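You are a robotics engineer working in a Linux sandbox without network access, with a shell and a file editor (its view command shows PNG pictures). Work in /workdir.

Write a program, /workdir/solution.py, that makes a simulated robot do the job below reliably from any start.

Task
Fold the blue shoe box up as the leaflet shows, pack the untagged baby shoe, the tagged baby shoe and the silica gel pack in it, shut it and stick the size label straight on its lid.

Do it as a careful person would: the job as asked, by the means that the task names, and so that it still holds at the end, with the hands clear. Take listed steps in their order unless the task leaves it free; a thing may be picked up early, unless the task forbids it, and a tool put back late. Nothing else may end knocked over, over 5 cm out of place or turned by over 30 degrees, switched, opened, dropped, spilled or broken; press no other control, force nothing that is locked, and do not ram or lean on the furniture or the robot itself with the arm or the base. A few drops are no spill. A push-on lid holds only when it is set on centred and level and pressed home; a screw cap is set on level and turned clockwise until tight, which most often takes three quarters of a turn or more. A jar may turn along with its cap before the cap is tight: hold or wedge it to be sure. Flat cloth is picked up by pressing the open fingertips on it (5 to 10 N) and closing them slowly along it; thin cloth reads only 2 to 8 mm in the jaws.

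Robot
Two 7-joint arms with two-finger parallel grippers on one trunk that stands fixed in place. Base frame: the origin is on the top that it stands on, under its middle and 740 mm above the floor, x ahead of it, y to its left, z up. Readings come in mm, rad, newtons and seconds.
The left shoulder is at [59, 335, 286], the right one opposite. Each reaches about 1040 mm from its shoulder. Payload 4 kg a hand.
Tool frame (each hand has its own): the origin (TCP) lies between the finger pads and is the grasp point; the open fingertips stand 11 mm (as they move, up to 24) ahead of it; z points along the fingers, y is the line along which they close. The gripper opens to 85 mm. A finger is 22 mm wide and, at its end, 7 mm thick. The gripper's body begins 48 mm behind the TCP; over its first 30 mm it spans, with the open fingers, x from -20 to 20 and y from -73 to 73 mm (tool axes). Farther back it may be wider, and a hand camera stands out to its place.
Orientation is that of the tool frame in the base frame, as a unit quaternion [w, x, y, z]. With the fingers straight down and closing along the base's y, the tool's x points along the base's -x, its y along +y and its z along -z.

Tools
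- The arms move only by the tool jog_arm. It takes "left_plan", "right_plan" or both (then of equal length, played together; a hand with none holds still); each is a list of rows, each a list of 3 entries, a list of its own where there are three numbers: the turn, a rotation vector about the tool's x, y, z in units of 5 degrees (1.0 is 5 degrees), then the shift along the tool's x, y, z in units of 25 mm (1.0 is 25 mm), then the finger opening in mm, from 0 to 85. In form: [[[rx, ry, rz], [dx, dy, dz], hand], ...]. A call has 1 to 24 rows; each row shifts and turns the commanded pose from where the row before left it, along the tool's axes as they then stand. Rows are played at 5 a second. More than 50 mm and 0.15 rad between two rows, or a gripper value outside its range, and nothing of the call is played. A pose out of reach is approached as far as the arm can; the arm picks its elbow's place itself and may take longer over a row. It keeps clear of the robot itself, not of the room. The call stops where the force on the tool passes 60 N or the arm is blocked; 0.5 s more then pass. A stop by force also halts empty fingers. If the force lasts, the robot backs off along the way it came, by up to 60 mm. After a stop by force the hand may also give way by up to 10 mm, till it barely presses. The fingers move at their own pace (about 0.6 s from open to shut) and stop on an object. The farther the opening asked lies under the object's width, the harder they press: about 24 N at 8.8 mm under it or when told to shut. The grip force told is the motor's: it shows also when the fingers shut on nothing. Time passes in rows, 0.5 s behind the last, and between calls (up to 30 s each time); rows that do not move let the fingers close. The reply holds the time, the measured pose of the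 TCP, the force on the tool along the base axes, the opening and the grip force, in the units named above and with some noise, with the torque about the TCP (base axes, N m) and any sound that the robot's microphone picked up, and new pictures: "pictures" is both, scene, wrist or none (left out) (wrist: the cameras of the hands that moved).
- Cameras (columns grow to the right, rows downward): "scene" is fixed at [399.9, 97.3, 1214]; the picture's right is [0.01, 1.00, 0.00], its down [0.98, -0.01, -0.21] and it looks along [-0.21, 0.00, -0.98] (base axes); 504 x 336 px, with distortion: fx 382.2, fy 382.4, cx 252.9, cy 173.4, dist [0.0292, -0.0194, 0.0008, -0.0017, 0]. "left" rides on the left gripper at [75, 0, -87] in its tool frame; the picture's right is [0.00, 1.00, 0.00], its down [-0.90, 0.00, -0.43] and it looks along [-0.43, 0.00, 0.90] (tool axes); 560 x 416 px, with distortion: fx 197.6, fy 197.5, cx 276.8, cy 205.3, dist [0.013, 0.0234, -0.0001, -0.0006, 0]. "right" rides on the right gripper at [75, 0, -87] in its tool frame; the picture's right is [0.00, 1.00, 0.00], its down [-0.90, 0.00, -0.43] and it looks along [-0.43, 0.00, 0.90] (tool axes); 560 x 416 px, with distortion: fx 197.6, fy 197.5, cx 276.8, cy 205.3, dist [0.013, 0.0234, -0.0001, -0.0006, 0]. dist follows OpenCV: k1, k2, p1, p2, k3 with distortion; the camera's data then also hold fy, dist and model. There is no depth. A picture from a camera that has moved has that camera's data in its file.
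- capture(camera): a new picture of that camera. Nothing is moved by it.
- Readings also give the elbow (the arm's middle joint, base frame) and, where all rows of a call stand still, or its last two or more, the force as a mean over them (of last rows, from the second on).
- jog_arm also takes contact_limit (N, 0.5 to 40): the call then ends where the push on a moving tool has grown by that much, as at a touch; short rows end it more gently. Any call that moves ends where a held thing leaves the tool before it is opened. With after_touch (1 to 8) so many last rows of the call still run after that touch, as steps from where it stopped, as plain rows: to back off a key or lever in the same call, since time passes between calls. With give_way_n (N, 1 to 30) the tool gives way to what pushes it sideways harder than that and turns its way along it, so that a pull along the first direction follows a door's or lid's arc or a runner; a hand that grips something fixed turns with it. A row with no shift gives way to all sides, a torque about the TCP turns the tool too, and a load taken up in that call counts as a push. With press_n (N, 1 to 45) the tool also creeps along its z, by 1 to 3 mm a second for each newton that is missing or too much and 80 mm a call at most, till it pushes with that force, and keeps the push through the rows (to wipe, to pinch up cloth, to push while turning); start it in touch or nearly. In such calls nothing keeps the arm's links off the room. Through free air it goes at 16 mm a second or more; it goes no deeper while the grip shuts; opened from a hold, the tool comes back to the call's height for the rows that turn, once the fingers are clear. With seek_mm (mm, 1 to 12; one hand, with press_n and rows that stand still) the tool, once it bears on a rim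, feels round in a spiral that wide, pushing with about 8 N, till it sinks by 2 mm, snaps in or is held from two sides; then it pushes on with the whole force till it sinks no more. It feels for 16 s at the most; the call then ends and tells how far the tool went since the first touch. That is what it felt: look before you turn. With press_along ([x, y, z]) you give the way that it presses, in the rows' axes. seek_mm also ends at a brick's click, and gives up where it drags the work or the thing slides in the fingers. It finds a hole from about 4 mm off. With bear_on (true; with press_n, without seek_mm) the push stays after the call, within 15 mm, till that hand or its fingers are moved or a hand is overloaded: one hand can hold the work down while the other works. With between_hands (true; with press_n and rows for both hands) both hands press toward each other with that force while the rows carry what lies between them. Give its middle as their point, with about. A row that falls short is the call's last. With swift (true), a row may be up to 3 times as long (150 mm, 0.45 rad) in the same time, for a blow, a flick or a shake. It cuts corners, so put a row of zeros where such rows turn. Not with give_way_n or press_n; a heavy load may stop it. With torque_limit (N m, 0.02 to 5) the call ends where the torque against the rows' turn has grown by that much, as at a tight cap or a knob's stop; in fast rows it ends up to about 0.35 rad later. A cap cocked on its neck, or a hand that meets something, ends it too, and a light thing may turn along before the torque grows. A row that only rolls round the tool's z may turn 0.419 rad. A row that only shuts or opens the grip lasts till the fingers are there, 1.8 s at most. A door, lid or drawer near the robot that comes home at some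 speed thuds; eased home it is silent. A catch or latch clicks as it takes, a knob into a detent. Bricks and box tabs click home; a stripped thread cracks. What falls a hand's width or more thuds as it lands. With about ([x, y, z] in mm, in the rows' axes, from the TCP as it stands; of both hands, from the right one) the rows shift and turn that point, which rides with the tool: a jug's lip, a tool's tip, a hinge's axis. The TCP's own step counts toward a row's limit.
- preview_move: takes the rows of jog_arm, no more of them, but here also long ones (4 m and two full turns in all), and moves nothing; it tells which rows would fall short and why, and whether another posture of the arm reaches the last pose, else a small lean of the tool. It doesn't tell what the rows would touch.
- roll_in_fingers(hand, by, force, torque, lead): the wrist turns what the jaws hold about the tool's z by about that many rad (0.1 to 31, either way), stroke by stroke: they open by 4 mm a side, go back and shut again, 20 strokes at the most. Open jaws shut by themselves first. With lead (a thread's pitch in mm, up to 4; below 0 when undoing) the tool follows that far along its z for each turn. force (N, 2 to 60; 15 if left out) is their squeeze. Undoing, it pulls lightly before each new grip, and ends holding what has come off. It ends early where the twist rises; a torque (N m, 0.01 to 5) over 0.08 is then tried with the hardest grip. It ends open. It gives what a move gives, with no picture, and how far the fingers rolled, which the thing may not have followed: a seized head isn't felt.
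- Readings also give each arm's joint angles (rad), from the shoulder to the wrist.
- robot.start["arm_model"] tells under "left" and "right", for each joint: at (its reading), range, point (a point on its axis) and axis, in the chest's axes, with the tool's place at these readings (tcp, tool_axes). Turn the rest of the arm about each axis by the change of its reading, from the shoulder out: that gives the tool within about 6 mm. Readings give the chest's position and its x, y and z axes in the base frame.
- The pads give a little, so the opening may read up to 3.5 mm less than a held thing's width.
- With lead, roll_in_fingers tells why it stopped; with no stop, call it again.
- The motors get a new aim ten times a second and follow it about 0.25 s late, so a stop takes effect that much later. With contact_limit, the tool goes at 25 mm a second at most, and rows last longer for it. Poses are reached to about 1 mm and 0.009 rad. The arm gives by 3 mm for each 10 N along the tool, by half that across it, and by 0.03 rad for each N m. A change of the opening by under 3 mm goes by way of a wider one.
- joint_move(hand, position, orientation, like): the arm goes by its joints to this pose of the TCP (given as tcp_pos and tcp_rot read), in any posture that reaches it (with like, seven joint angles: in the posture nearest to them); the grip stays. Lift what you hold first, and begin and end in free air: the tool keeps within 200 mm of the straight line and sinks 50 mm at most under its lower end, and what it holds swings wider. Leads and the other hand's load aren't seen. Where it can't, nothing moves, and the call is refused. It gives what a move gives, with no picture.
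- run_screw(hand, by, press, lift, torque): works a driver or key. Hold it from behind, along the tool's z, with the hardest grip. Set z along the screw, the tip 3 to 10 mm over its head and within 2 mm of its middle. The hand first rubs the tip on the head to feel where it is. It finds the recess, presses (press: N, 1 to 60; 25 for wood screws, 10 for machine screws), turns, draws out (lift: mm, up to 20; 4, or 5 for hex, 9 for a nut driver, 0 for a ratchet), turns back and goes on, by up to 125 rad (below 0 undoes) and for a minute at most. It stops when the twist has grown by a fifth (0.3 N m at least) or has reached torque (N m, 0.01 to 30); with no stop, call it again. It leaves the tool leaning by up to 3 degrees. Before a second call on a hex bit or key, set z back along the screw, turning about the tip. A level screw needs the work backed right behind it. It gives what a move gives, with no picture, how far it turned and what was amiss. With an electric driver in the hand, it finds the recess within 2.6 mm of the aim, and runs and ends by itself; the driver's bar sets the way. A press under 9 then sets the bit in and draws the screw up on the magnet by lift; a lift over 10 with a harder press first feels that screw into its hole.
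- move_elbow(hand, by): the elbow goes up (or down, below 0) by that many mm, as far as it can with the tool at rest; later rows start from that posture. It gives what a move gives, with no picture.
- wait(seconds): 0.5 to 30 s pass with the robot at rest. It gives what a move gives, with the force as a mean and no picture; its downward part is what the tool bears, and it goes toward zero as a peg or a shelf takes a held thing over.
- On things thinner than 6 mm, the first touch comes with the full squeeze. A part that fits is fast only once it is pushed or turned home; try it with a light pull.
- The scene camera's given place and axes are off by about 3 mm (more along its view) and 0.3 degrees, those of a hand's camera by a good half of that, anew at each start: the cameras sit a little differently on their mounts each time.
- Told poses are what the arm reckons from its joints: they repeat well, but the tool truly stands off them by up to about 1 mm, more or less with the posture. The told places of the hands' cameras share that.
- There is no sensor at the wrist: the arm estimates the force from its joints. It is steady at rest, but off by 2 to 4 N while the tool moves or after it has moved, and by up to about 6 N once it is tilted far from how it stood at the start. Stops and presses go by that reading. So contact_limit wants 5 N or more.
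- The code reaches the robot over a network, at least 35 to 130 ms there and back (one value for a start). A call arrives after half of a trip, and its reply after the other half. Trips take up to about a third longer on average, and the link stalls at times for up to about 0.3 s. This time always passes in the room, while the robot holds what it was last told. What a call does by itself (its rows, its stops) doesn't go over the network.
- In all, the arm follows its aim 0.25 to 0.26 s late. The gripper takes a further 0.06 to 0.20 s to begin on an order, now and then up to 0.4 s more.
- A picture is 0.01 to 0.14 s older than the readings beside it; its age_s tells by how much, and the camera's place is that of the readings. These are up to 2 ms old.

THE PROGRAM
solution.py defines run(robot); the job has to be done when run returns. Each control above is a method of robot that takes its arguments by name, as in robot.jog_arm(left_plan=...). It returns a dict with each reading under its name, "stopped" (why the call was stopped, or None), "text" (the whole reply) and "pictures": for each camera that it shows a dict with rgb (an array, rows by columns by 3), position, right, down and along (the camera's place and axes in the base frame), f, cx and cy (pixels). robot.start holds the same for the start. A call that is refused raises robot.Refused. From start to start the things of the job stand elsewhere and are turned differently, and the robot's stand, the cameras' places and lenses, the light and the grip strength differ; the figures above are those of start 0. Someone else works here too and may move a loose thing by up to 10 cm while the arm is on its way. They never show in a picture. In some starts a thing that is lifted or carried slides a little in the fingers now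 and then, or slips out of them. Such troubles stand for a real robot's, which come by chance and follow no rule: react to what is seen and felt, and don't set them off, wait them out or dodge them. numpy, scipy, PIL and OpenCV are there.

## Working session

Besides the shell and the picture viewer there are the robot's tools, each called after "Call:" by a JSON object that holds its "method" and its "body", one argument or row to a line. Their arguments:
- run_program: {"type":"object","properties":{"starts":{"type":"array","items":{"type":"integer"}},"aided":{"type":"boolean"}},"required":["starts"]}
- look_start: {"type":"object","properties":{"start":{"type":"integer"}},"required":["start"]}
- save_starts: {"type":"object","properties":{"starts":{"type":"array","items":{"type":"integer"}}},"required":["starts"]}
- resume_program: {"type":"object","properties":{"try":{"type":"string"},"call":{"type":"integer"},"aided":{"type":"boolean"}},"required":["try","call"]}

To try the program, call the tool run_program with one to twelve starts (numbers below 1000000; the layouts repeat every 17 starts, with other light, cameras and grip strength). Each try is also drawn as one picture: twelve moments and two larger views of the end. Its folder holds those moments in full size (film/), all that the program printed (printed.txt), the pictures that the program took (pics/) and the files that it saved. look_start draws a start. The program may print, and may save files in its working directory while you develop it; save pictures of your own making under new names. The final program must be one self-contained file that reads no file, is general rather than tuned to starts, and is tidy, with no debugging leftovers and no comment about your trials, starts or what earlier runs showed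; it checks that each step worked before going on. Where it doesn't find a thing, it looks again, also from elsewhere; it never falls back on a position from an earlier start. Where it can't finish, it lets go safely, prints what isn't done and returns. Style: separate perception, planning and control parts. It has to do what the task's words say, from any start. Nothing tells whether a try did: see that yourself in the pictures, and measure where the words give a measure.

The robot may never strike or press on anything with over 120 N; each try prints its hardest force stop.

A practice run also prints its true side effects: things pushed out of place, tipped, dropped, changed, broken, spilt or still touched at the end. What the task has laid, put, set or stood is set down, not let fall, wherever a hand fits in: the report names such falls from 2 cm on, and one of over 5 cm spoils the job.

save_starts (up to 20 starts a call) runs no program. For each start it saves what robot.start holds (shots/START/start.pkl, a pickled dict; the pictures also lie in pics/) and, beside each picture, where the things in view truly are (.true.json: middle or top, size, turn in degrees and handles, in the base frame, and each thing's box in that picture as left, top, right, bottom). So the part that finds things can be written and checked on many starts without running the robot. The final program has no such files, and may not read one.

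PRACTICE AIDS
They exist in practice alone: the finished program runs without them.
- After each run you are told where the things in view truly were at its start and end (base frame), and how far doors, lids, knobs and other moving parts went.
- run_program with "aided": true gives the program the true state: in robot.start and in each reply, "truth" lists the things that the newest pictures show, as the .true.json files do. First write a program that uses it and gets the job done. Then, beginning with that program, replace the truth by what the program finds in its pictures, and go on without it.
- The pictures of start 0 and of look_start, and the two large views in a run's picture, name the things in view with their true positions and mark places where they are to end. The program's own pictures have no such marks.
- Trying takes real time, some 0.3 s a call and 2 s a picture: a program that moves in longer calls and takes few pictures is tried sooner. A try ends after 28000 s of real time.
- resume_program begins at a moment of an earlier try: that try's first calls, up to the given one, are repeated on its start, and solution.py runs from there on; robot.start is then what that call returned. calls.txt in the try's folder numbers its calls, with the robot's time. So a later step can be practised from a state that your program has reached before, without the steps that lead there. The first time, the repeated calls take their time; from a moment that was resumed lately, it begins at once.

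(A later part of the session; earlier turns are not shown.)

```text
              ~~~~~^^^^^^^^^^^^^^^^^^^^^^^^^^^^^^^^^^^^^^^^^^^^^^^^^^^^^^^^^^^^^^^^^^^^^^^^^^^^^^^^^^^^^^^^^^^^^^^^^^^^^^^^^^^^^
  File "solution.py", line 393, in route
    path = in_rows(start, [one] * (height > start.p[2])) + swing_round(hand, one, two, bulge, long_way)
                          ~~~~~~^~~~~~~~~~~~~~~~~~~~~~~
TypeError: can't multiply sequence by non-int of type 'numpy.bool'

start 13: the program crashed; ended at 0 s after 0 calls; force stops 0; side effects: none; picture: runs/054_start13/film.png
truly, at the start (base frame, mm): blue shoe box middle [293.0, -202.0, 2.0], turned 106.0 degrees; untagged baby shoe middle [151.0, -710.0, 31.0], turned -5.0 degrees; blue shoe box inside top [289.0, -203.0, 3.0], turned 106.0 degrees; tagged baby shoe middle [346.0, -654.0, 31.0], turned -1.0 degrees; silica gel pack middle [161.0, -519.0, 13.0], turned 80.0 degrees; size label middle [193.0, 122.0, 75.0], turned 87.0 degrees; shoe strap middle [151.0, -703.0, 46.0], turned to -0.0 degrees (shut 0.0, open 110.0); blue shoe box right front ear middle [354.0, -44.0, 2.0], turned to -0.0 degrees (shut 90.0, open 0.0); blue shoe box right outer wall middle [252.0, -62.0, 2.0], turned to -0.0 degrees (shut 90.0, open 0.0); blue shoe box right wall top middle [241.0, -23.0, 2.0], turned to 0.0 degrees (shut 90.0, open 0.0); blue shoe box front wall middle [393.0, -173.0, 2.0], turned to 0.0 degrees (shut 90.0, open 0.0); blue shoe box right inner wall middle [230.0, 16.0, 2.0], turned to 0.0 degrees (shut 90.0, open 0.0); baby shoe tag middle [346.0, -628.0, 52.0], turned to 0.0 degrees (shut -10.0, open 30.0); shoe strap middle [346.0, -647.0, 46.0], turned to -0.0 degrees (shut 0.0,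 open 110.0); label feeder middle [156.0, 125.0, 38.0], turned 87.0 degrees; blue shoe box right back ear middle [157.0, -101.0, 2.0], turned to 0.0 degrees (shut 90.0, open 0.0)
truly, at the end (base frame, mm): blue shoe box middle [293.0, -202.0, 2.0], turned 106.0 degrees; untagged baby shoe middle [151.0, -710.0, 31.0], turned -5.0 degrees; blue shoe box inside top [289.0, -203.0, 3.0], turned 106.0 degrees; tagged baby shoe middle [346.0, -654.0, 31.0], turned -1.0 degrees; silica gel pack middle [161.0, -519.0, 13.0], turned 80.0 degrees; size label middle [193.0, 122.0, 75.0], turned 87.0 degrees; shoe strap middle [151.0, -703.0, 46.0], turned to -0.0 degrees (shut 0.0, open 110.0); blue shoe box right front ear middle [354.0, -44.0, 2.0], turned to -0.0 degrees (shut 90.0, open 0.0); blue shoe box right outer wall middle [252.0, -62.0, 2.0], turned to -0.0 degrees (shut 90.0, open 0.0); blue shoe box right wall top middle [241.0, -23.0, 2.0], turned to 0.0 degrees (shut 90.0, open 0.0); blue shoe box front wall middle [393.0, -173.0, 2.0], turned to 0.0 degrees (shut 90.0, open 0.0); blue shoe box right inner wall middle [230.0, 16.0, 2.0], turned to 0.0 degrees (shut 90.0, open 0.0); baby shoe tag middle [346.0, -628.0, 52.0], turned to 0.0 degrees (shut -10.0, open 30.0); shoe strap middle [346.0, -647.0, 46.0], turned to -0.0 degrees (shut 0.0, open 110.0); label feeder middle [156.0, 125.0, 38.0], turned 87.0 degrees; blue shoe box right back ear middle [157.0, -101.0, 2.0], turned to 0.0 degrees (shut 90.0, open 0.0)
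truly, parts that move: shoe strap turns from 0 (shut) to 110 (open) degrees: -0 at the start, -0 to -0 on the way, -0 at the end; blue shoe box right front ear turns from 90 (shut) to 0 (open) degrees: -0 at the start, -0 to -0 on the way, -0 at the end; blue shoe box right outer wall turns from 90 (shut) to 0 (open) degrees: -0 at the start, -0 to -0 on the way, -0 at the end; blue shoe box right wall top turns from 90 (shut) to 0 (open) degrees: 0 at the start, 0 to 0 on the way, 0 at the end; blue shoe box front wall turns from 90 (shut) to 0 (open) degrees: 0 at the start, 0 to 0 on the way, 0 at the end; blue shoe box right inner wall turns from 90 (shut) to 0 (open) degrees: 0 at the start, 0 to 0 on the way, 0 at the end; baby shoe tag turns from -10 (shut) to 30 (open) degrees: 0 at the start, 0 to 0 on the way, 0 at the end; shoe strap turns from 0 (shut) to 110 (open) degrees: -0 at the start, -0 to -0 on the way, -0 at the end
Traceback (most recent call last):
  File "solution.py", line 523, in run
    go(park)
    ~~^^^^^^
  File "solution.py", line 519, in go
    A.play({h:route(h,A.told[h],A.roll(h),g,STAND+TABLE_TOP+hand_solids(A.told[other(h)]) if len(goals)==1 else STAND+TABLE_TOP) for h,g in goals.items()})
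              ~~~~~^^^^^^^^^^^^^^^^^^^^^^^^^^^^^^^^^^^^^^^^^^^^^^^^^^^^^^^^^^^^^^^^^^^^^^^^^^^^^^^^^^^^^^^^^^^^^^^^^^^^^^^^^^^^^
  File "solution.py", line 393, in route
    path = in_rows(start, [one] * (height > start.p[2])) + swing_round(hand, one, two, bulge, long_way)
                          ~~~~~~^~~~~~~~~~~~~~~~~~~~~~~
TypeError: can't multiply sequence by non-int of type 'numpy.bool'

start 14: the program crashed; ended at 0 s after 0 calls; force stops 0; side effects: none; picture: runs/054_start14/film.png
truly, at the start (base frame, mm): blue shoe box middle [238.0, 221.0, 2.0], turned -119.0 degrees; untagged baby shoe middle [86.0, 656.0, 31.0], turned 72.0 degrees; blue shoe box inside top [242.0, 219.0, 3.0], turned -119.0 degrees; tagged baby shoe middle [166.0, 528.0, 31.0], turned -116.0 degrees; silica gel pack middle [33.0, 569.0, 13.0], turned -177.0 degrees; size label middle [206.0, -90.0, 75.0], turned -126.0 degrees; blue shoe box right lid wing middle [360.0, 12.0, 2.0], turned to 0.0 degrees (shut 90.0, open 0.0); leaflet middle [638.0, 436.0, 133.0], turned -77.0 degrees; label feeder middle [236.0, -112.0, 38.0], turned -126.0 degrees; blue shoe box right back ear middle [264.0, 53.0, 2.0], turned to 0.0 degrees (shut 90.0, open 0.0); blue shoe box lid middle [420.0, 122.0, 2.0], turned to -0.0 degrees (shut 90.0, open 0.0); blue shoe box tuck flap middle [506.0, 75.0, 2.0], turned to -0.0 degrees (shut 90.0, open 0.0); blue shoe box left inner wall middle [347.0, 420.0, 2.0], turned to 0.0 degrees (shut 90.0, open 0.0); blue shoe box back wall middle [330.0, 171.0, 2.0], turned to -0.0 degrees (shut 90.0, open 0.0); baby shoe tag middle [190.0, 517.0, 52.0], turned to 0.0 degrees (shut -10.0, open 30.0); shoe strap middle [172.0, 525.0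, 46.0], turned to -0.0 degrees (shut 0.0, open 110.0)
truly, at the end (base frame, mm): blue shoe box middle [238.0, 221.0, 2.0], turned -119.0 degrees; untagged baby shoe middle [86.0, 656.0, 31.0], turned 72.0 degrees; blue shoe box inside top [242.0, 219.0, 3.0], turned -119.0 degrees; tagged baby shoe middle [166.0, 528.0, 31.0], turned -116.0 degrees; silica gel pack middle [33.0, 569.0, 13.0], turned -177.0 degrees; size label middle [206.0, -90.0, 75.0], turned -126.0 degrees; blue shoe box right lid wing middle [360.0, 12.0, 2.0], turned to 0.0 degrees (shut 90.0, open 0.0); leaflet middle [638.0, 436.0, 133.0], turned -77.0 degrees; label feeder middle [236.0, -112.0, 38.0], turned -126.0 degrees; blue shoe box right back ear middle [264.0, 53.0, 2.0], turned to 0.0 degrees (shut 90.0, open 0.0); blue shoe box lid middle [420.0, 122.0, 2.0], turned to -0.0 degrees (shut 90.0, open 0.0); blue shoe box tuck flap middle [506.0, 75.0, 2.0], turned to -0.0 degrees (shut 90.0, open 0.0); blue shoe box left inner wall middle [347.0, 420.0, 2.0], turned to 0.0 degrees (shut 90.0, open 0.0); blue shoe box back wall middle [330.0, 171.0, 2.0], turned to -0.0 degrees (shut 90.0, open 0.0); baby shoe tag middle [190.0, 517.0, 52.0], turned to 0.0 degrees (shut -10.0, open 30.0); shoe strap middle [172.0, 525.0, 46.0], turned to -0.0 degrees (shut 0.0, open 110.0)
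truly, parts that move: blue shoe box right lid wing turns from 90 (shut) to 0 (open) degrees: 0 at the start, 0 to 0 on the way, 0 at the end; blue shoe box right back ear turns from 90 (shut) to 0 (open) degrees: 0 at the start, 0 to 0 on the way, 0 at the end; blue shoe box lid turns from 90 (shut) to 0 (open) degrees: -0 at the start, -0 to -0 on the way, -0 at the end; blue shoe box tuck flap turns from 90 (shut) to 0 (open) degrees: -0 at the start, -0 to -0 on the way, -0 at the end; blue shoe box left inner wall turns from 90 (shut) to 0 (open) degrees: 0 at the start, 0 to 0 on the way, 0 at the end; blue shoe box back wall turns from 90 (shut) to 0 (open) degrees: -0 at the start, -0 to -0 on the way, -0 at the end; baby shoe tag turns from -10 (shut) to 30 (open) degrees: 0 at the start, 0 to 0 on the way, 0 at the end; shoe strap turns from 0 (shut) to 110 (open) degrees: -0 at the start, -0 to -0 on the way, -0 at the end
Traceback (most recent call last):
  File "solution.py", line 523, in run
    go(park)
    ~~^^^^^^
  File "solution.py", line 519, in go
    A.play({h:route(h,A.told[h],A.roll(h),g,STAND+TABLE_TOP+hand_solids(A.told[other(h)]) if len(goals)==1 else STAND+TABLE_TOP) for h,g in goals.items()})
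              ~~~~~^^^^^^^^^^^^^^^^^^^^^^^^^^^^^^^^^^^^^^^^^^^^^^^^^^^^^^^^^^^^^^^^^^^^^^^^^^^^^^^^^^^^^^^^^^^^^^^^^^^^^^^^^^^^^
  File "solution.py", line 393, in route
    path = in_rows(start, [one] * (height > start.p[2])) + swing_round(hand, one, two, bulge, long_way)
                          ~~~~~~^~~~~~~~~~~~~~~~~~~~~~~
TypeError: can't multiply sequence by non-int of type 'numpy.bool'
```

```bash
cd /workdir; for r in runs/054_*; do echo $r $(cat $r/log.txt | tr '\n' '|' | cut -c1-400); done; ls runs/054_start0/pics
```

```text
runs/054_start0
runs/054_start1
runs/054_start10
runs/054_start11
runs/054_start13
runs/054_start14
runs/054_start2
runs/054_start3
runs/054_start5
runs/054_start6
runs/054_start8
runs/054_start9
000_left.json
000_left.png
000_right.json
000_right.png
000_scene.json
000_scene.png
```

```bash
cd /workdir && ls && ls p src && cat p/a_geometry.py
```

```text
geo.py
lay.py
mk.py
p
pics
runs
shots
show.sh
solution.py
src
start0
t1.py
t2.py
t3.py
tools.py
top.py
v
p:
a_geometry.py
c1_room.py
d_arms.py
x_survey.py

src:
m.py
x0.py
x1.py
x2.py
x3.py
x4.py
x5.py
xlib.py
y1.py
y1b.py
y2.py
y3.py
y4.py
y5.py
y6.py
y7.py
ylib.py
z1.py
z2.py
z3.py
z4.py
z5.py
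"""Fold the shoe box, pack two baby shoes and a silica gel pack in it, shut it and label it.

Parts: geometry and models, perception, planning, control, and the job itself.
Lengths are in mm, angles in degrees, forces in N.

The box's frame has its origin in the middle of the floor panel; u runs along the box, v toward the
lid. A side of the box is +1 or -1, the sign of u.
"""
import itertools
import math
import re
from typing import NamedTuple

import cv2
import numpy as np
from scipy import ndimage
from scipy.spatial.transform import Rotation

# ======================================================================================
# Geometry and models
# ======================================================================================

HANDS = ('left', 'right')
SHOULDER = {'left': np.array([59., 335., 286.]), 'right': np.array([59., -335., 286.])}
UPPER_ARM, FOREARM, WRIST_TO_TCP = 420.8, 314.4, 309.5
FRONT, BACK = -90, 90                      # azimuths in the box's frame


class Trouble(Exception):
    """A step did not work."""


class Slipped(Trouble):
    """A carried thing has left the fingers."""


def vec(*values):
    return np.array(values, float)


def sin(angle):
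    return math.sin(math.radians(angle))


def cos(angle):
    return math.cos(math.radians(angle))


def wrap(angle):
    return (angle + 180) % 360 - 180


def norm(vectors):
    return np.linalg.norm(vectors, axis=-1)


def other(hand):
    return 'left' if hand == 'right' else 'right'


def outward(side):
    """The azimuth that points away from the box on this side."""
    return 90 - 90 * side


def spin(angle):
    return np.array([[cos(angle), -sin(angle), 0], [sin(angle), cos(angle), 0], [0, 0, 1]])


def lean(azimuth, angle):
    """The turn that tips the top of an upright thing toward the azimuth."""
    tip_over = np.array([[cos(angle), 0, sin(angle)], [0, 1, 0], [-sin(angle), 0, cos(angle)]])
    return spin(azimuth) @ tip_over @ spin(-azimuth)


def down(camera):
    """The tool's orientation with the fingers straight down and its camera toward this azimuth."""
    return spin(camera + 180) @ np.diag([-1., 1., -1.])


def fingertip(width):
    """How far the fingertips stand ahead of the TCP at this opening."""
    return 11.2 + 0.963 * (math.sqrt(56.7 ** 2 - (width / 2 - 5.5) ** 2) - 43)


class Way(NamedTuple):
    """A waypoint: pose of the TCP and opening, reached in at least `rows` rows of at most `step` mm."""
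    p: np.ndarray
    R: np.ndarray
    width: float
    step: float = 45
    rows: int = 1

    def opened(self, width, rows=3):
        return Way(self.p, self.R, width, self.step, rows)

    def drawn_back(self, distance, step=45):
        return Way(self.p - self.R[:, 2] * distance, self.R, self.width, step)

    def shifted(self, shift, step=45):
        return Way(self.p + np.asarray(shift, float), self.R, self.width, step)

    def paced(self, step):
        return self._replace(step=step)


def tcp_at(point, R, width, **pace):
    return Way(vec(*point), R, width, **pace)


def tips_at(point, R, width, finger=0, **pace):
    """Put the point between the fingertips, or on the pad of one finger (+1, -1: the tool's y)."""
    return Way(vec(*point) - R @ vec(0, finger * width / 2, fingertip(width)), R, width, **pace)


class Frame(NamedTuple):
    """Where a thing stands on the table."""
    x: float
    y: float
    yaw: float

    @property
    def origin(self):
        return vec(self.x, self.y, 0)

    def place(self, points):
        return np.asarray(points, float) @ spin(self.yaw).T + self.origin

    def local(self, points):
        return (np.asarray(points, float) - self.origin) @ spin(self.yaw)

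    def way(self, way):
        return way._replace(p=self.place(way.p), R=spin(self.yaw) @ way.R)

    def toward(self, goal, share):
        return Frame(self.x + (goal.x - self.x) * share, self.y + (goal.y - self.y) * share,
                     self.yaw + wrap(goal.yaw - self.yaw) * share)

    def distance(self, goal):
        """About how far the ends of the box move between the two."""
        return math.hypot(goal.x - self.x, goal.y - self.y) + 2.5 * abs(wrap(goal.yaw - self.yaw))


BASE = Frame(0, 0, 0)


def _box_panels():
    """name: (parent, a point on its crease, direction away from the crease, outline when flat)."""
    def band(near, far, half):
        return [(half, near), (half, far), (-half, far), (-half, near)]

    panels = {
        'floor': (None, None, None, band(-66.5, 66.5, 108)),
        'front': ('floor', (0, -66.5), FRONT, band(-66.5, -141, 105)),
        'back': ('floor', (0, 66.5), BACK, band(66.5, 142, 105)),
        'lid': ('back', (0, 142), BACK, band(142, 271, 97)),
        'flap': ('lid', (0, 271), BACK, band(271, 341, 93)),
    }
    ear = [(105, 69), (168, 69), (168, 123), (143, 137), (105, 139)]
    for side in (1, -1):
        for name, parent, crease, outline in (
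                ('front ear', 'front', 105, [(u, -v) for u, v in ear]),
                ('back ear', 'back', 105, ear),
                ('wing', 'lid', 97, [(97, 144), (130, 160), (145, 175), (164, 200), (164, 243), (97, 267)]),
                ('outer', 'floor', 108, [(108, -67.5), (183, -67.5), (183, 67.5), (108, 67.5)]),
                ('top', ('outer', side), 183, [(183, -65), (190, -65), (190, 65), (183, 65)]),
                ('inner', ('top', side), 190, [(190, -63.5), (264, -61), (264, 61), (190, 63.5)])):
            panels[name, side] = (parent, (crease * side, 0), outward(side), [(u * side, v) for u, v in outline])
    return panels


PANELS = _box_panels()
CARD = 3.


def panel_poses(folds):
    """Turn and shift of each panel from its flat place, for these crease angles."""
    poses = {'floor': (np.eye(3), np.zeros(3))}
    for name, (parent, crease, azimuth, _) in PANELS.items():
        if parent is not None:
            turn, crease = lean(azimuth, -folds.get(name, 0)), vec(*crease, CARD / 2)
            R, shift = poses[parent]
            poses[name] = (R @ turn, R @ (crease - turn @ crease) + shift)
    return poses


def panel_outlines(folds, level=CARD / 2):
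    """The outline of each panel in the box's frame, at this level within the card."""
    return {name: np.array([(u, v, level) for u, v in PANELS[name][3]]) @ R.T + shift
            for name, (R, shift) in panel_poses(folds).items()}


def side_folded(side):
    return {(name, side): 90 for name in ('front ear', 'back ear', 'outer', 'top', 'inner')}


WALLS_UP = {'front': 86, 'back': 85}
OPEN_BOX = {'front': 88, 'back': 85, **side_folded(1), **side_folded(-1)}
SHUT_BOX = {**OPEN_BOX, 'front': 89, 'back': 88, 'lid': 93, 'flap': 87, ('wing', 1): 89, ('wing', -1): 89}

UNTAGGED, TAGGED, GEL, LABEL = 'untagged shoe', 'tagged shoe', 'silica gel pack', 'size label'
SHOE_SIZE, GEL_SIZE, FEEDER_SIZE = (54, 135, 62), (40, 30, 25), (120, 118, 75)
LABEL_SIZE, LABEL_HEIGHT = (102, 92), 75
FEEDER_BEHIND = 40                          # the feeder's middle lies this far behind the label's


def hand_spheres(width):
    """Middles (tool frame) and radii of spheres that cover a hand and its wrist."""
    half, tip = width / 2, fingertip(width)
    spheres = [(0, 0, -72, 28), (0, 0, -112, 42), (0, 0, -155, 47), (0, 0, -205, 47), (0, 0, -255, 47),
               (0, 0, -WRIST_TO_TCP, 55), (82, 0, -97, 27), (-40, 0, -102, 24)]
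    for s in (1, -1):
        spheres += [(0, s * (half + 3), tip - 10, 11), (0, s * (half + 5), tip - 28, 12),
                    (0, s * (half + 16), tip - 48, 17), (0, s * (44 + half / 4), -62, 20), (58, s * 22, -155, 29)]
    spheres = np.array(spheres, float)
    return spheres[:, :3], spheres[:, 3]


def hand_cloud(ways):
    """The spheres of a hand at all these waypoints."""
    middles, radii = [], []
    for way in ways:
        middle, radius = hand_spheres(way.width)
        middles.append(middle @ way.R.T + way.p)
        radii.append(radius)
    return np.vstack(middles), np.concatenate(radii)


def arm_posture(hand, p, R):
    """Wrist distance from the shoulder, least bend of the wrist, and roll of the last joint.

    Works on stacks of poses. The roll is 0 where the camera faces the way the forearm points.
    """
    z = R[..., 2]
    wrist = p - WRIST_TO_TCP * z - SHOULDER[hand]
    distance = norm(wrist)
    along = wrist / distance[..., None]
    cone = np.arccos(np.clip((FOREARM ** 2 + distance ** 2 - UPPER_ARM ** 2) / (2 * FOREARM * distance), -1, 1))
    bend = np.degrees(np.arccos(np.clip((along * z).sum(-1), -1, 1)) - cone)
    up = vec(0, 0, 1) - along * along[..., 2:]
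    forearm = along * np.cos(cone)[..., None] - up / norm(up)[..., None] * np.sin(cone)[..., None]
    roll = np.degrees(np.arctan2((forearm * R[..., 1]).sum(-1), (forearm * R[..., 0]).sum(-1)))
    return distance, bend, roll


def reach_margin(hand, p, R):
    """Roughly how many mm the poses lie inside what the arm reaches."""
    distance, bend, _ = arm_posture(hand, p, R)
    return np.minimum(np.minimum(distance - 255, 712 - distance), 4 * (110 - bend))


def straight(start, goal):
    """Waypoints, one to a row, on the straight way between two."""
    turn = Rotation.from_matrix(start.R.T @ goal.R).as_rotvec()
    rows = max(goal.rows, math.ceil(norm(goal.p - start.p) / goal.step), math.ceil(norm(turn) / 0.14))
    return [Way(start.p + (goal.p - start.p) * share, start.R @ Rotation.from_rotvec(turn * share).as_matrix(),
                goal.width) for share in np.arange(1, rows + 1) / rows]


def in_rows(start, ways):
    rows = []
    for way in ways:
        rows += straight(rows[-1] if rows else start, way)
    return rows
```

```bash
cd /workdir && cat p/c1_room.py p/d_arms.py p/x_survey.py; cat /tmp/chk.py
```

```text
# ======================================================================================
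# Planning: free space and routes
# ======================================================================================

class Solids:
    """Things to keep clear of."""

    def __init__(self, blocks=(), rods=(), clutter=None):
        self.blocks = list(blocks)          # (middle, axes, half sizes)
        self.rods = list(rods)              # (one end, other end, radius)
        self.clutter = clutter              # a TableMap, or None

    def __add__(self, more):
        return Solids(self.blocks + more.blocks, self.rods + more.rods, self.clutter or more.clutter)

    def distance(self, points):
        nearest = np.full(len(points), 1e3) if self.clutter is None else self.clutter.to_clutter(points)
        for middle, axes, half in self.blocks:
            beyond = np.abs((points - middle) @ axes) - half
            nearest = np.minimum(nearest, norm(np.maximum(beyond, 0)) + np.minimum(beyond.max(1), 0))
        for one, two, radius in self.rods:
            share = np.clip((points - one) @ (two - one) / max(1., (two - one) @ (two - one)), 0, 1)
            nearest = np.minimum(nearest, norm(points - one - share[:, None] * (two - one)) - radius)
        return nearest

    def clearance(self, middles, radii=0.):
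        return (self.distance(middles) - radii).min()


STAND = Solids([(vec(-19, 0, 99), np.eye(3), vec(81, 25, 9))],
               [(vec(60, 330, 0), vec(60, 330, 300), 48), (vec(60, -330, 0), vec(60, -330, 300), 48),
                (vec(0, 0, 0), vec(0, 0, 40), 50), (vec(0, 0, 100), vec(-125, 0, 600), 25)])
TABLE_TOP = Solids([(vec(0, 0, -500), np.eye(3), vec(3000, 3000, 500))])


def thing_solids(name, frame):
    if name == LABEL:
        blocks = [((0, FEEDER_BEHIND, 37.5), FEEDER_SIZE), ((0, 0, LABEL_HEIGHT), (*LABEL_SIZE, 4))]
    else:
        size = GEL_SIZE if name == GEL else SHOE_SIZE
        blocks = [((0, 0, size[2] / 2), size)]
    return Solids([(frame.place(middle), spin(frame.yaw), vec(*size) / 2) for middle, size in blocks])


def box_solids(frame, folds):
    blocks = []
    for name, (R, shift) in panel_poses(folds).items():
        low, high = np.min(PANELS[name][3], 0), np.max(PANELS[name][3], 0)
        blocks.append((frame.place(R @ vec(*(low + high) / 2, CARD / 2) + shift), spin(frame.yaw) @ R,
                       vec(*(high - low), CARD) / 2))
    return Solids(blocks)


def hand_solids(way):
    return Solids(rods=[(middle, middle, radius) for middle, radius in zip(*hand_cloud([way]))])


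def box_cloud(states):
    """Points on the box's outlines, for each of these sets of crease angles."""
    points = [outline + (np.roll(outline, -1, 0) - outline) * share for folds in states
              for outline in panel_outlines(folds).values() for share in np.arange(8) / 8]
    return thinned(np.vstack(points))[0]


def thinned(points, radii=None):
    """Keep one point in each small cell."""
    radii = np.zeros(len(points)) if radii is None else radii
    _, keep = np.unique(np.round(np.column_stack([points / 12, radii / 6])), axis=0, return_index=True)
    return points[keep], radii[keep]


def tilt_and_yaw(R):
    """An orientation as a turn about a level axis after a turn about the vertical."""
    axis = np.cross([0, 0, 1], -R[:, 2])
    tilt = axis / max(norm(axis), 1e-9) * math.atan2(norm(axis), -R[2, 2])
    camera = Rotation.from_rotvec(-tilt).apply(R[:, 0])
    return tilt, math.degrees(math.atan2(camera[1], camera[0]))


def swing_round(hand, start, goal, bulge, long_way):
    """Rows that take the wrist round the shoulder from one waypoint to another, turning the hand."""
    (tilt0, yaw0), (tilt1, yaw1) = tilt_and_yaw(start.R), tilt_and_yaw(goal.R)
    turn = wrap(yaw1 - yaw0)
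    turn -= math.copysign(360, turn) * long_way
    wrists = [way.p - WRIST_TO_TCP * way.R[:, 2] - SHOULDER[hand] for way in (start, goal)]
    radius = [norm(wrist[:2]) for wrist in wrists]
    heading = [math.degrees(math.atan2(wrist[1], wrist[0])) for wrist in wrists]

    def at(share):
        R = Rotation.from_rotvec(tilt0 + (tilt1 - tilt0) * share).as_matrix() @ down(yaw0 + turn * share)
        out = np.interp(share, [0, 1], radius) + bulge * sin(180 * share)
        p = SHOULDER[hand] + spin(np.interp(share, [0, 1], heading))[:, 0] * out + WRIST_TO_TCP * R[:, 2]
        return Way(vec(p[0], p[1], start.p[2] + (goal.p[2] - start.p[2]) * share), R, goal.width)

    probe = [at(share) for share in np.linspace(0, 1, 17)]
    effort = np.cumsum([0] + [max(norm(b.p - a.p) / 42, Rotation.from_matrix(a.R.T @ b.R).magnitude() / 0.135, 1e-6)
                              for a, b in zip(probe, probe[1:])])
    shares = np.interp(np.linspace(0, effort[-1], math.ceil(effort[-1]) + 1), effort, np.linspace(0, 1, 17))
    return in_rows(start, [at(share).paced(49) for share in shares[1:]])


def route(hand, start, roll, goal, solids, load=None):
    """The shortest of some ways from start to goal that is in reach and clear of the solids.

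    `load` holds the middles (tool frame) and radii of spheres round a carried thing.
    """
    def clearance(ways):
        middles, radii = hand_cloud(ways)
        if load is not None:
            middles = np.vstack([middles] + [load[0] @ way.R.T + way.p for way in ways])
            radii = np.concatenate([radii] + [load[1]] * len(ways))
        return solids.clearance(middles, radii)

    def reach(ways):
        p, R = np.array([way.p for way in ways]), np.array([way.R for way in ways])
        rolls = np.unwrap(np.append(roll, arm_posture(hand, p, R)[2]), period=360)
        return reach_margin(hand, p, R).min(), np.abs(rolls[1:]).max()

    room = min(30, clearance([start]) - 3, clearance([goal]) - 3)
    slack = min(0, reach([start, goal])[0])
    best = (math.inf, None)
    for height, bulge in itertools.product((0, 160, 230, 300, 360), (0, 110, 220)):
        if 0 < height <= min(start.p[2], goal.p[2]):
            continue
        one, two = (way.shifted((0, 0, max(0, height - way.p[2]))) for way in (start, goal))
        for long_way in (False, True):
            path = in_rows(start, [one] * (height > start.p[2])) + swing_round(hand, one, two, bulge, long_way)
            path += in_rows(two, [goal] * (height > goal.p[2]))
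            margin, most_roll = reach(path)
            cost = len(path) + 2 * max(0, slack - margin) + 2 * max(0, most_roll - 170)
            if cost < best[0]:
                cost += 3 * max(0, room - clearance(path))
                best = min(best, (cost, path), key=lambda entry: entry[0])
            if most_roll < 170:
                break
    return best[1]


# ======================================================================================
# Control
# ======================================================================================

class Arms:
    """Plays waypoints on the robot and keeps track of what each hand was last told."""

    def __init__(self, robot):
        self.robot = robot
        self.reading = robot.start
        self.clicks = 0
        self.told = {hand: self.measured(hand, min(85., self.width(hand))) for hand in HANDS}

    def measured(self, hand, width=None):
        w, x, y, z = self.reading[hand + '_tcp_rot']
        return Way(vec(*self.reading[hand + '_tcp_pos']), Rotation.from_quat([x, y, z, w]).as_matrix(),
                   self.told[hand].width if width is None else width)

    def width(self, hand):
        return self.reading[hand + '_width']

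    def force(self, hand):
        return vec(*self.reading[hand + '_ft_force'])

    def lag(self, hand):
        """How far the hand is pushed off the place it was told."""
        return self.measured(hand).p - self.told[hand].p

    def roll(self, hand):
        """The last joint's angle, in the sense of arm_posture."""
        return math.degrees(self.reading[hand + '_joint angles'][6]) * (-1 if hand == 'left' else 1)

    def wait(self, seconds):
        self._note(self.robot.wait(seconds=seconds))

    def picture(self, camera):
        return self.robot.capture(camera=camera)['pictures'][camera]

    def move(self, frame, plans, touch=None, carrying=False):
        """Move the hands through waypoints given in a frame. Tells whether a touch ended the move."""
        return self.play({hand: in_rows(self.told[hand], [frame.way(way) for way in ways])
                          for hand, ways in plans.items()}, touch, carrying)

    def play(self, paths, touch=None, carrying=False):
        """Play waypoints that lie one row apart; the shorter path waits at its end."""
        for _ in range(8):
            length = max(map(len, paths.values()))
            paths = {hand: path + path[-1:] * (length - len(path)) for hand, path in paths.items()}
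            for first in range(0, length, 24):
                self._jog({hand: path[first:first + 24] for hand, path in paths.items()}, touch)
                if self.reading['stopped'] or 'out of reach' in self.reading['text']:
                    break
            else:
                return False
            text = self.reading['text']
            self._after_stop(paths)
            let_go = re.search(r'stopped in row (\d+).*held thing left', text)
            if let_go and carrying:
                raise Slipped('the thing slipped out of the fingers')
            if 'out of reach' in text:
                raise Trouble('a pose was out of reach')
            if not let_go:
                if touch is None:
                    raise Trouble('a hand was blocked')
                return True
            row = first + max(0, int(let_go.group(1)) - 2)
            paths = {hand: straight(self.told[hand], path[row]) + path[row + 1:] for hand, path in paths.items()}
        raise Trouble('a move was stopped again and again')

    def swing(self, hand, goal):
        """Go to a pose in free air by the joints, in whatever posture reaches it."""
        x, y, z, w = Rotation.from_matrix(goal.R).as_quat()
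        try:
            self._note(self.robot.joint_move(hand=hand, position=goal.p.tolist(), orientation=[w, x, y, z]))
        except self.robot.Refused as refusal:
            raise Trouble('no posture reaches a pose') from refusal
        self.told[hand] = self.measured(hand)

    def _note(self, reading):
        self.reading = reading
        self.clicks += reading['text'].count('click')

    def _jog(self, paths, touch=None):
        call = {} if touch is None else {'contact_limit': touch}
        for hand, path in paths.items():
            rows = []
            for way in path:
                last = self.told[hand]
                turn = Rotation.from_matrix(last.R.T @ way.R).as_rotvec(degrees=True)
                rows.append([(turn / 5).tolist(), (last.R.T @ (way.p - last.p) / 25).tolist(), float(way.width)])
                self.told[hand] = way
            call[hand + '_plan'] = rows
        self._note(self.robot.jog_arm(**call))

    def _after_stop(self, moved):
        """A stop leaves both hands told to stay where they are; a hand that held on is told again."""
        stopped = self.reading['stopped']
        idle = {hand: self.told[hand] for hand in HANDS if hand not in moved}
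        for hand in HANDS if stopped else moved:
            self.told[hand] = self.measured(hand)
        for hand, way in idle.items():
            if norm(way.p - self.told[hand].p) > 2.5:
                self._jog({hand: straight(self.told[hand], way.paced(8))[:24]})
                if self.reading['stopped']:
                    self.told = {each: self.measured(each) for each in HANDS}

import json
def run(robot):
    A=Arms(robot); T={}; log=open('log.txt','w')
    def note(r):
        for t in r.get('truth') or []: T[t['name']]=t
    note(robot.start)
    def fr(n): t=T[n]; return Frame(t['centre'][0],t['centre'][1],t['yaw'])
    def go(goals):
        A.play({h:route(h,A.told[h],A.roll(h),g,STAND+TABLE_TOP+hand_solids(A.told[other(h)]) if len(goals)==1 else STAND+TABLE_TOP) for h,g in goals.items()})
    def cap(h,tag):
        r=robot.capture(camera=h); note(r); print(tag,h,A.width(h),A.reading['time_s'],file=log,flush=True)
    park={h:tcp_at((300,330*s,420),down(0),85) for h,s in zip(HANDS,(1,-1))}
    go(park)
    for h in HANDS: cap(h,'over')
    B=fr('blue shoe box'); k=1 if sin(B.yaw)>0 else -1
    try:
        go({h:tcp_at((B.x+110,B.y+170*s,240),down(70*s),85) for h,s in zip(HANDS,(1,-1))})
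        for h in HANDS: cap(h,'blank')
    except Trouble as e: print('blank',e,file=log)
    park={h:tcp_at((330,560*s,330),down(40*s),85) for h,s in zip(HANDS,(1,-1))}
    go(park)
    for n in ('untagged baby shoe','tagged baby shoe','silica gel pack','size label'):
        if n not in T: print('missing',n,file=log); continue
        F=fr(n); c=[]
        for h in HANDS:
            for az in range(0,360,45):
                for l in (0,15,30):
                    for cam in range(0,360,90):
                        R=lean(az,l)@down(cam); w=tips_at((0,0,75 if 'label' in n else 30),R,50).drawn_back(120); w=F.way(w)
                        m=min(reach_margin(h,w.p,w.R),STAND.clearance(*hand_cloud([w]))-20)
                        c.append((l+3*max(0,15-m)+abs(arm_posture(h,w.p,w.R)[2])/10+(5 if (h=='left')!=('label' in n) else 0),h,w))
        _,h,w=min(c,key=lambda e:e[0])
        try:
            if norm(A.told[other(h)].p-park[other(h)].p)>5: go({other(h):park[other(h)]})
            go({h:w}); cap(h,n)
        except Trouble as e: print(n,e,A.reading['text'][-300:],file=log)
    json.dump(T,open('truth.json','w'))
import sys,time; sys.path.insert(0,'/workdir')
from solution import *
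s=tcp_at((375,30,344),down(180),85); g=tcp_at((300,-330,420),down(0),85)
t=time.time(); p=route('right',s,131,g,STAND+TABLE_TOP+box_solids(Frame(325,60,90),OPEN_BOX)); print(len(p),time.time()-t)
print([round(float(arm_posture('right',w.p,w.R)[2])) for w in p])
```

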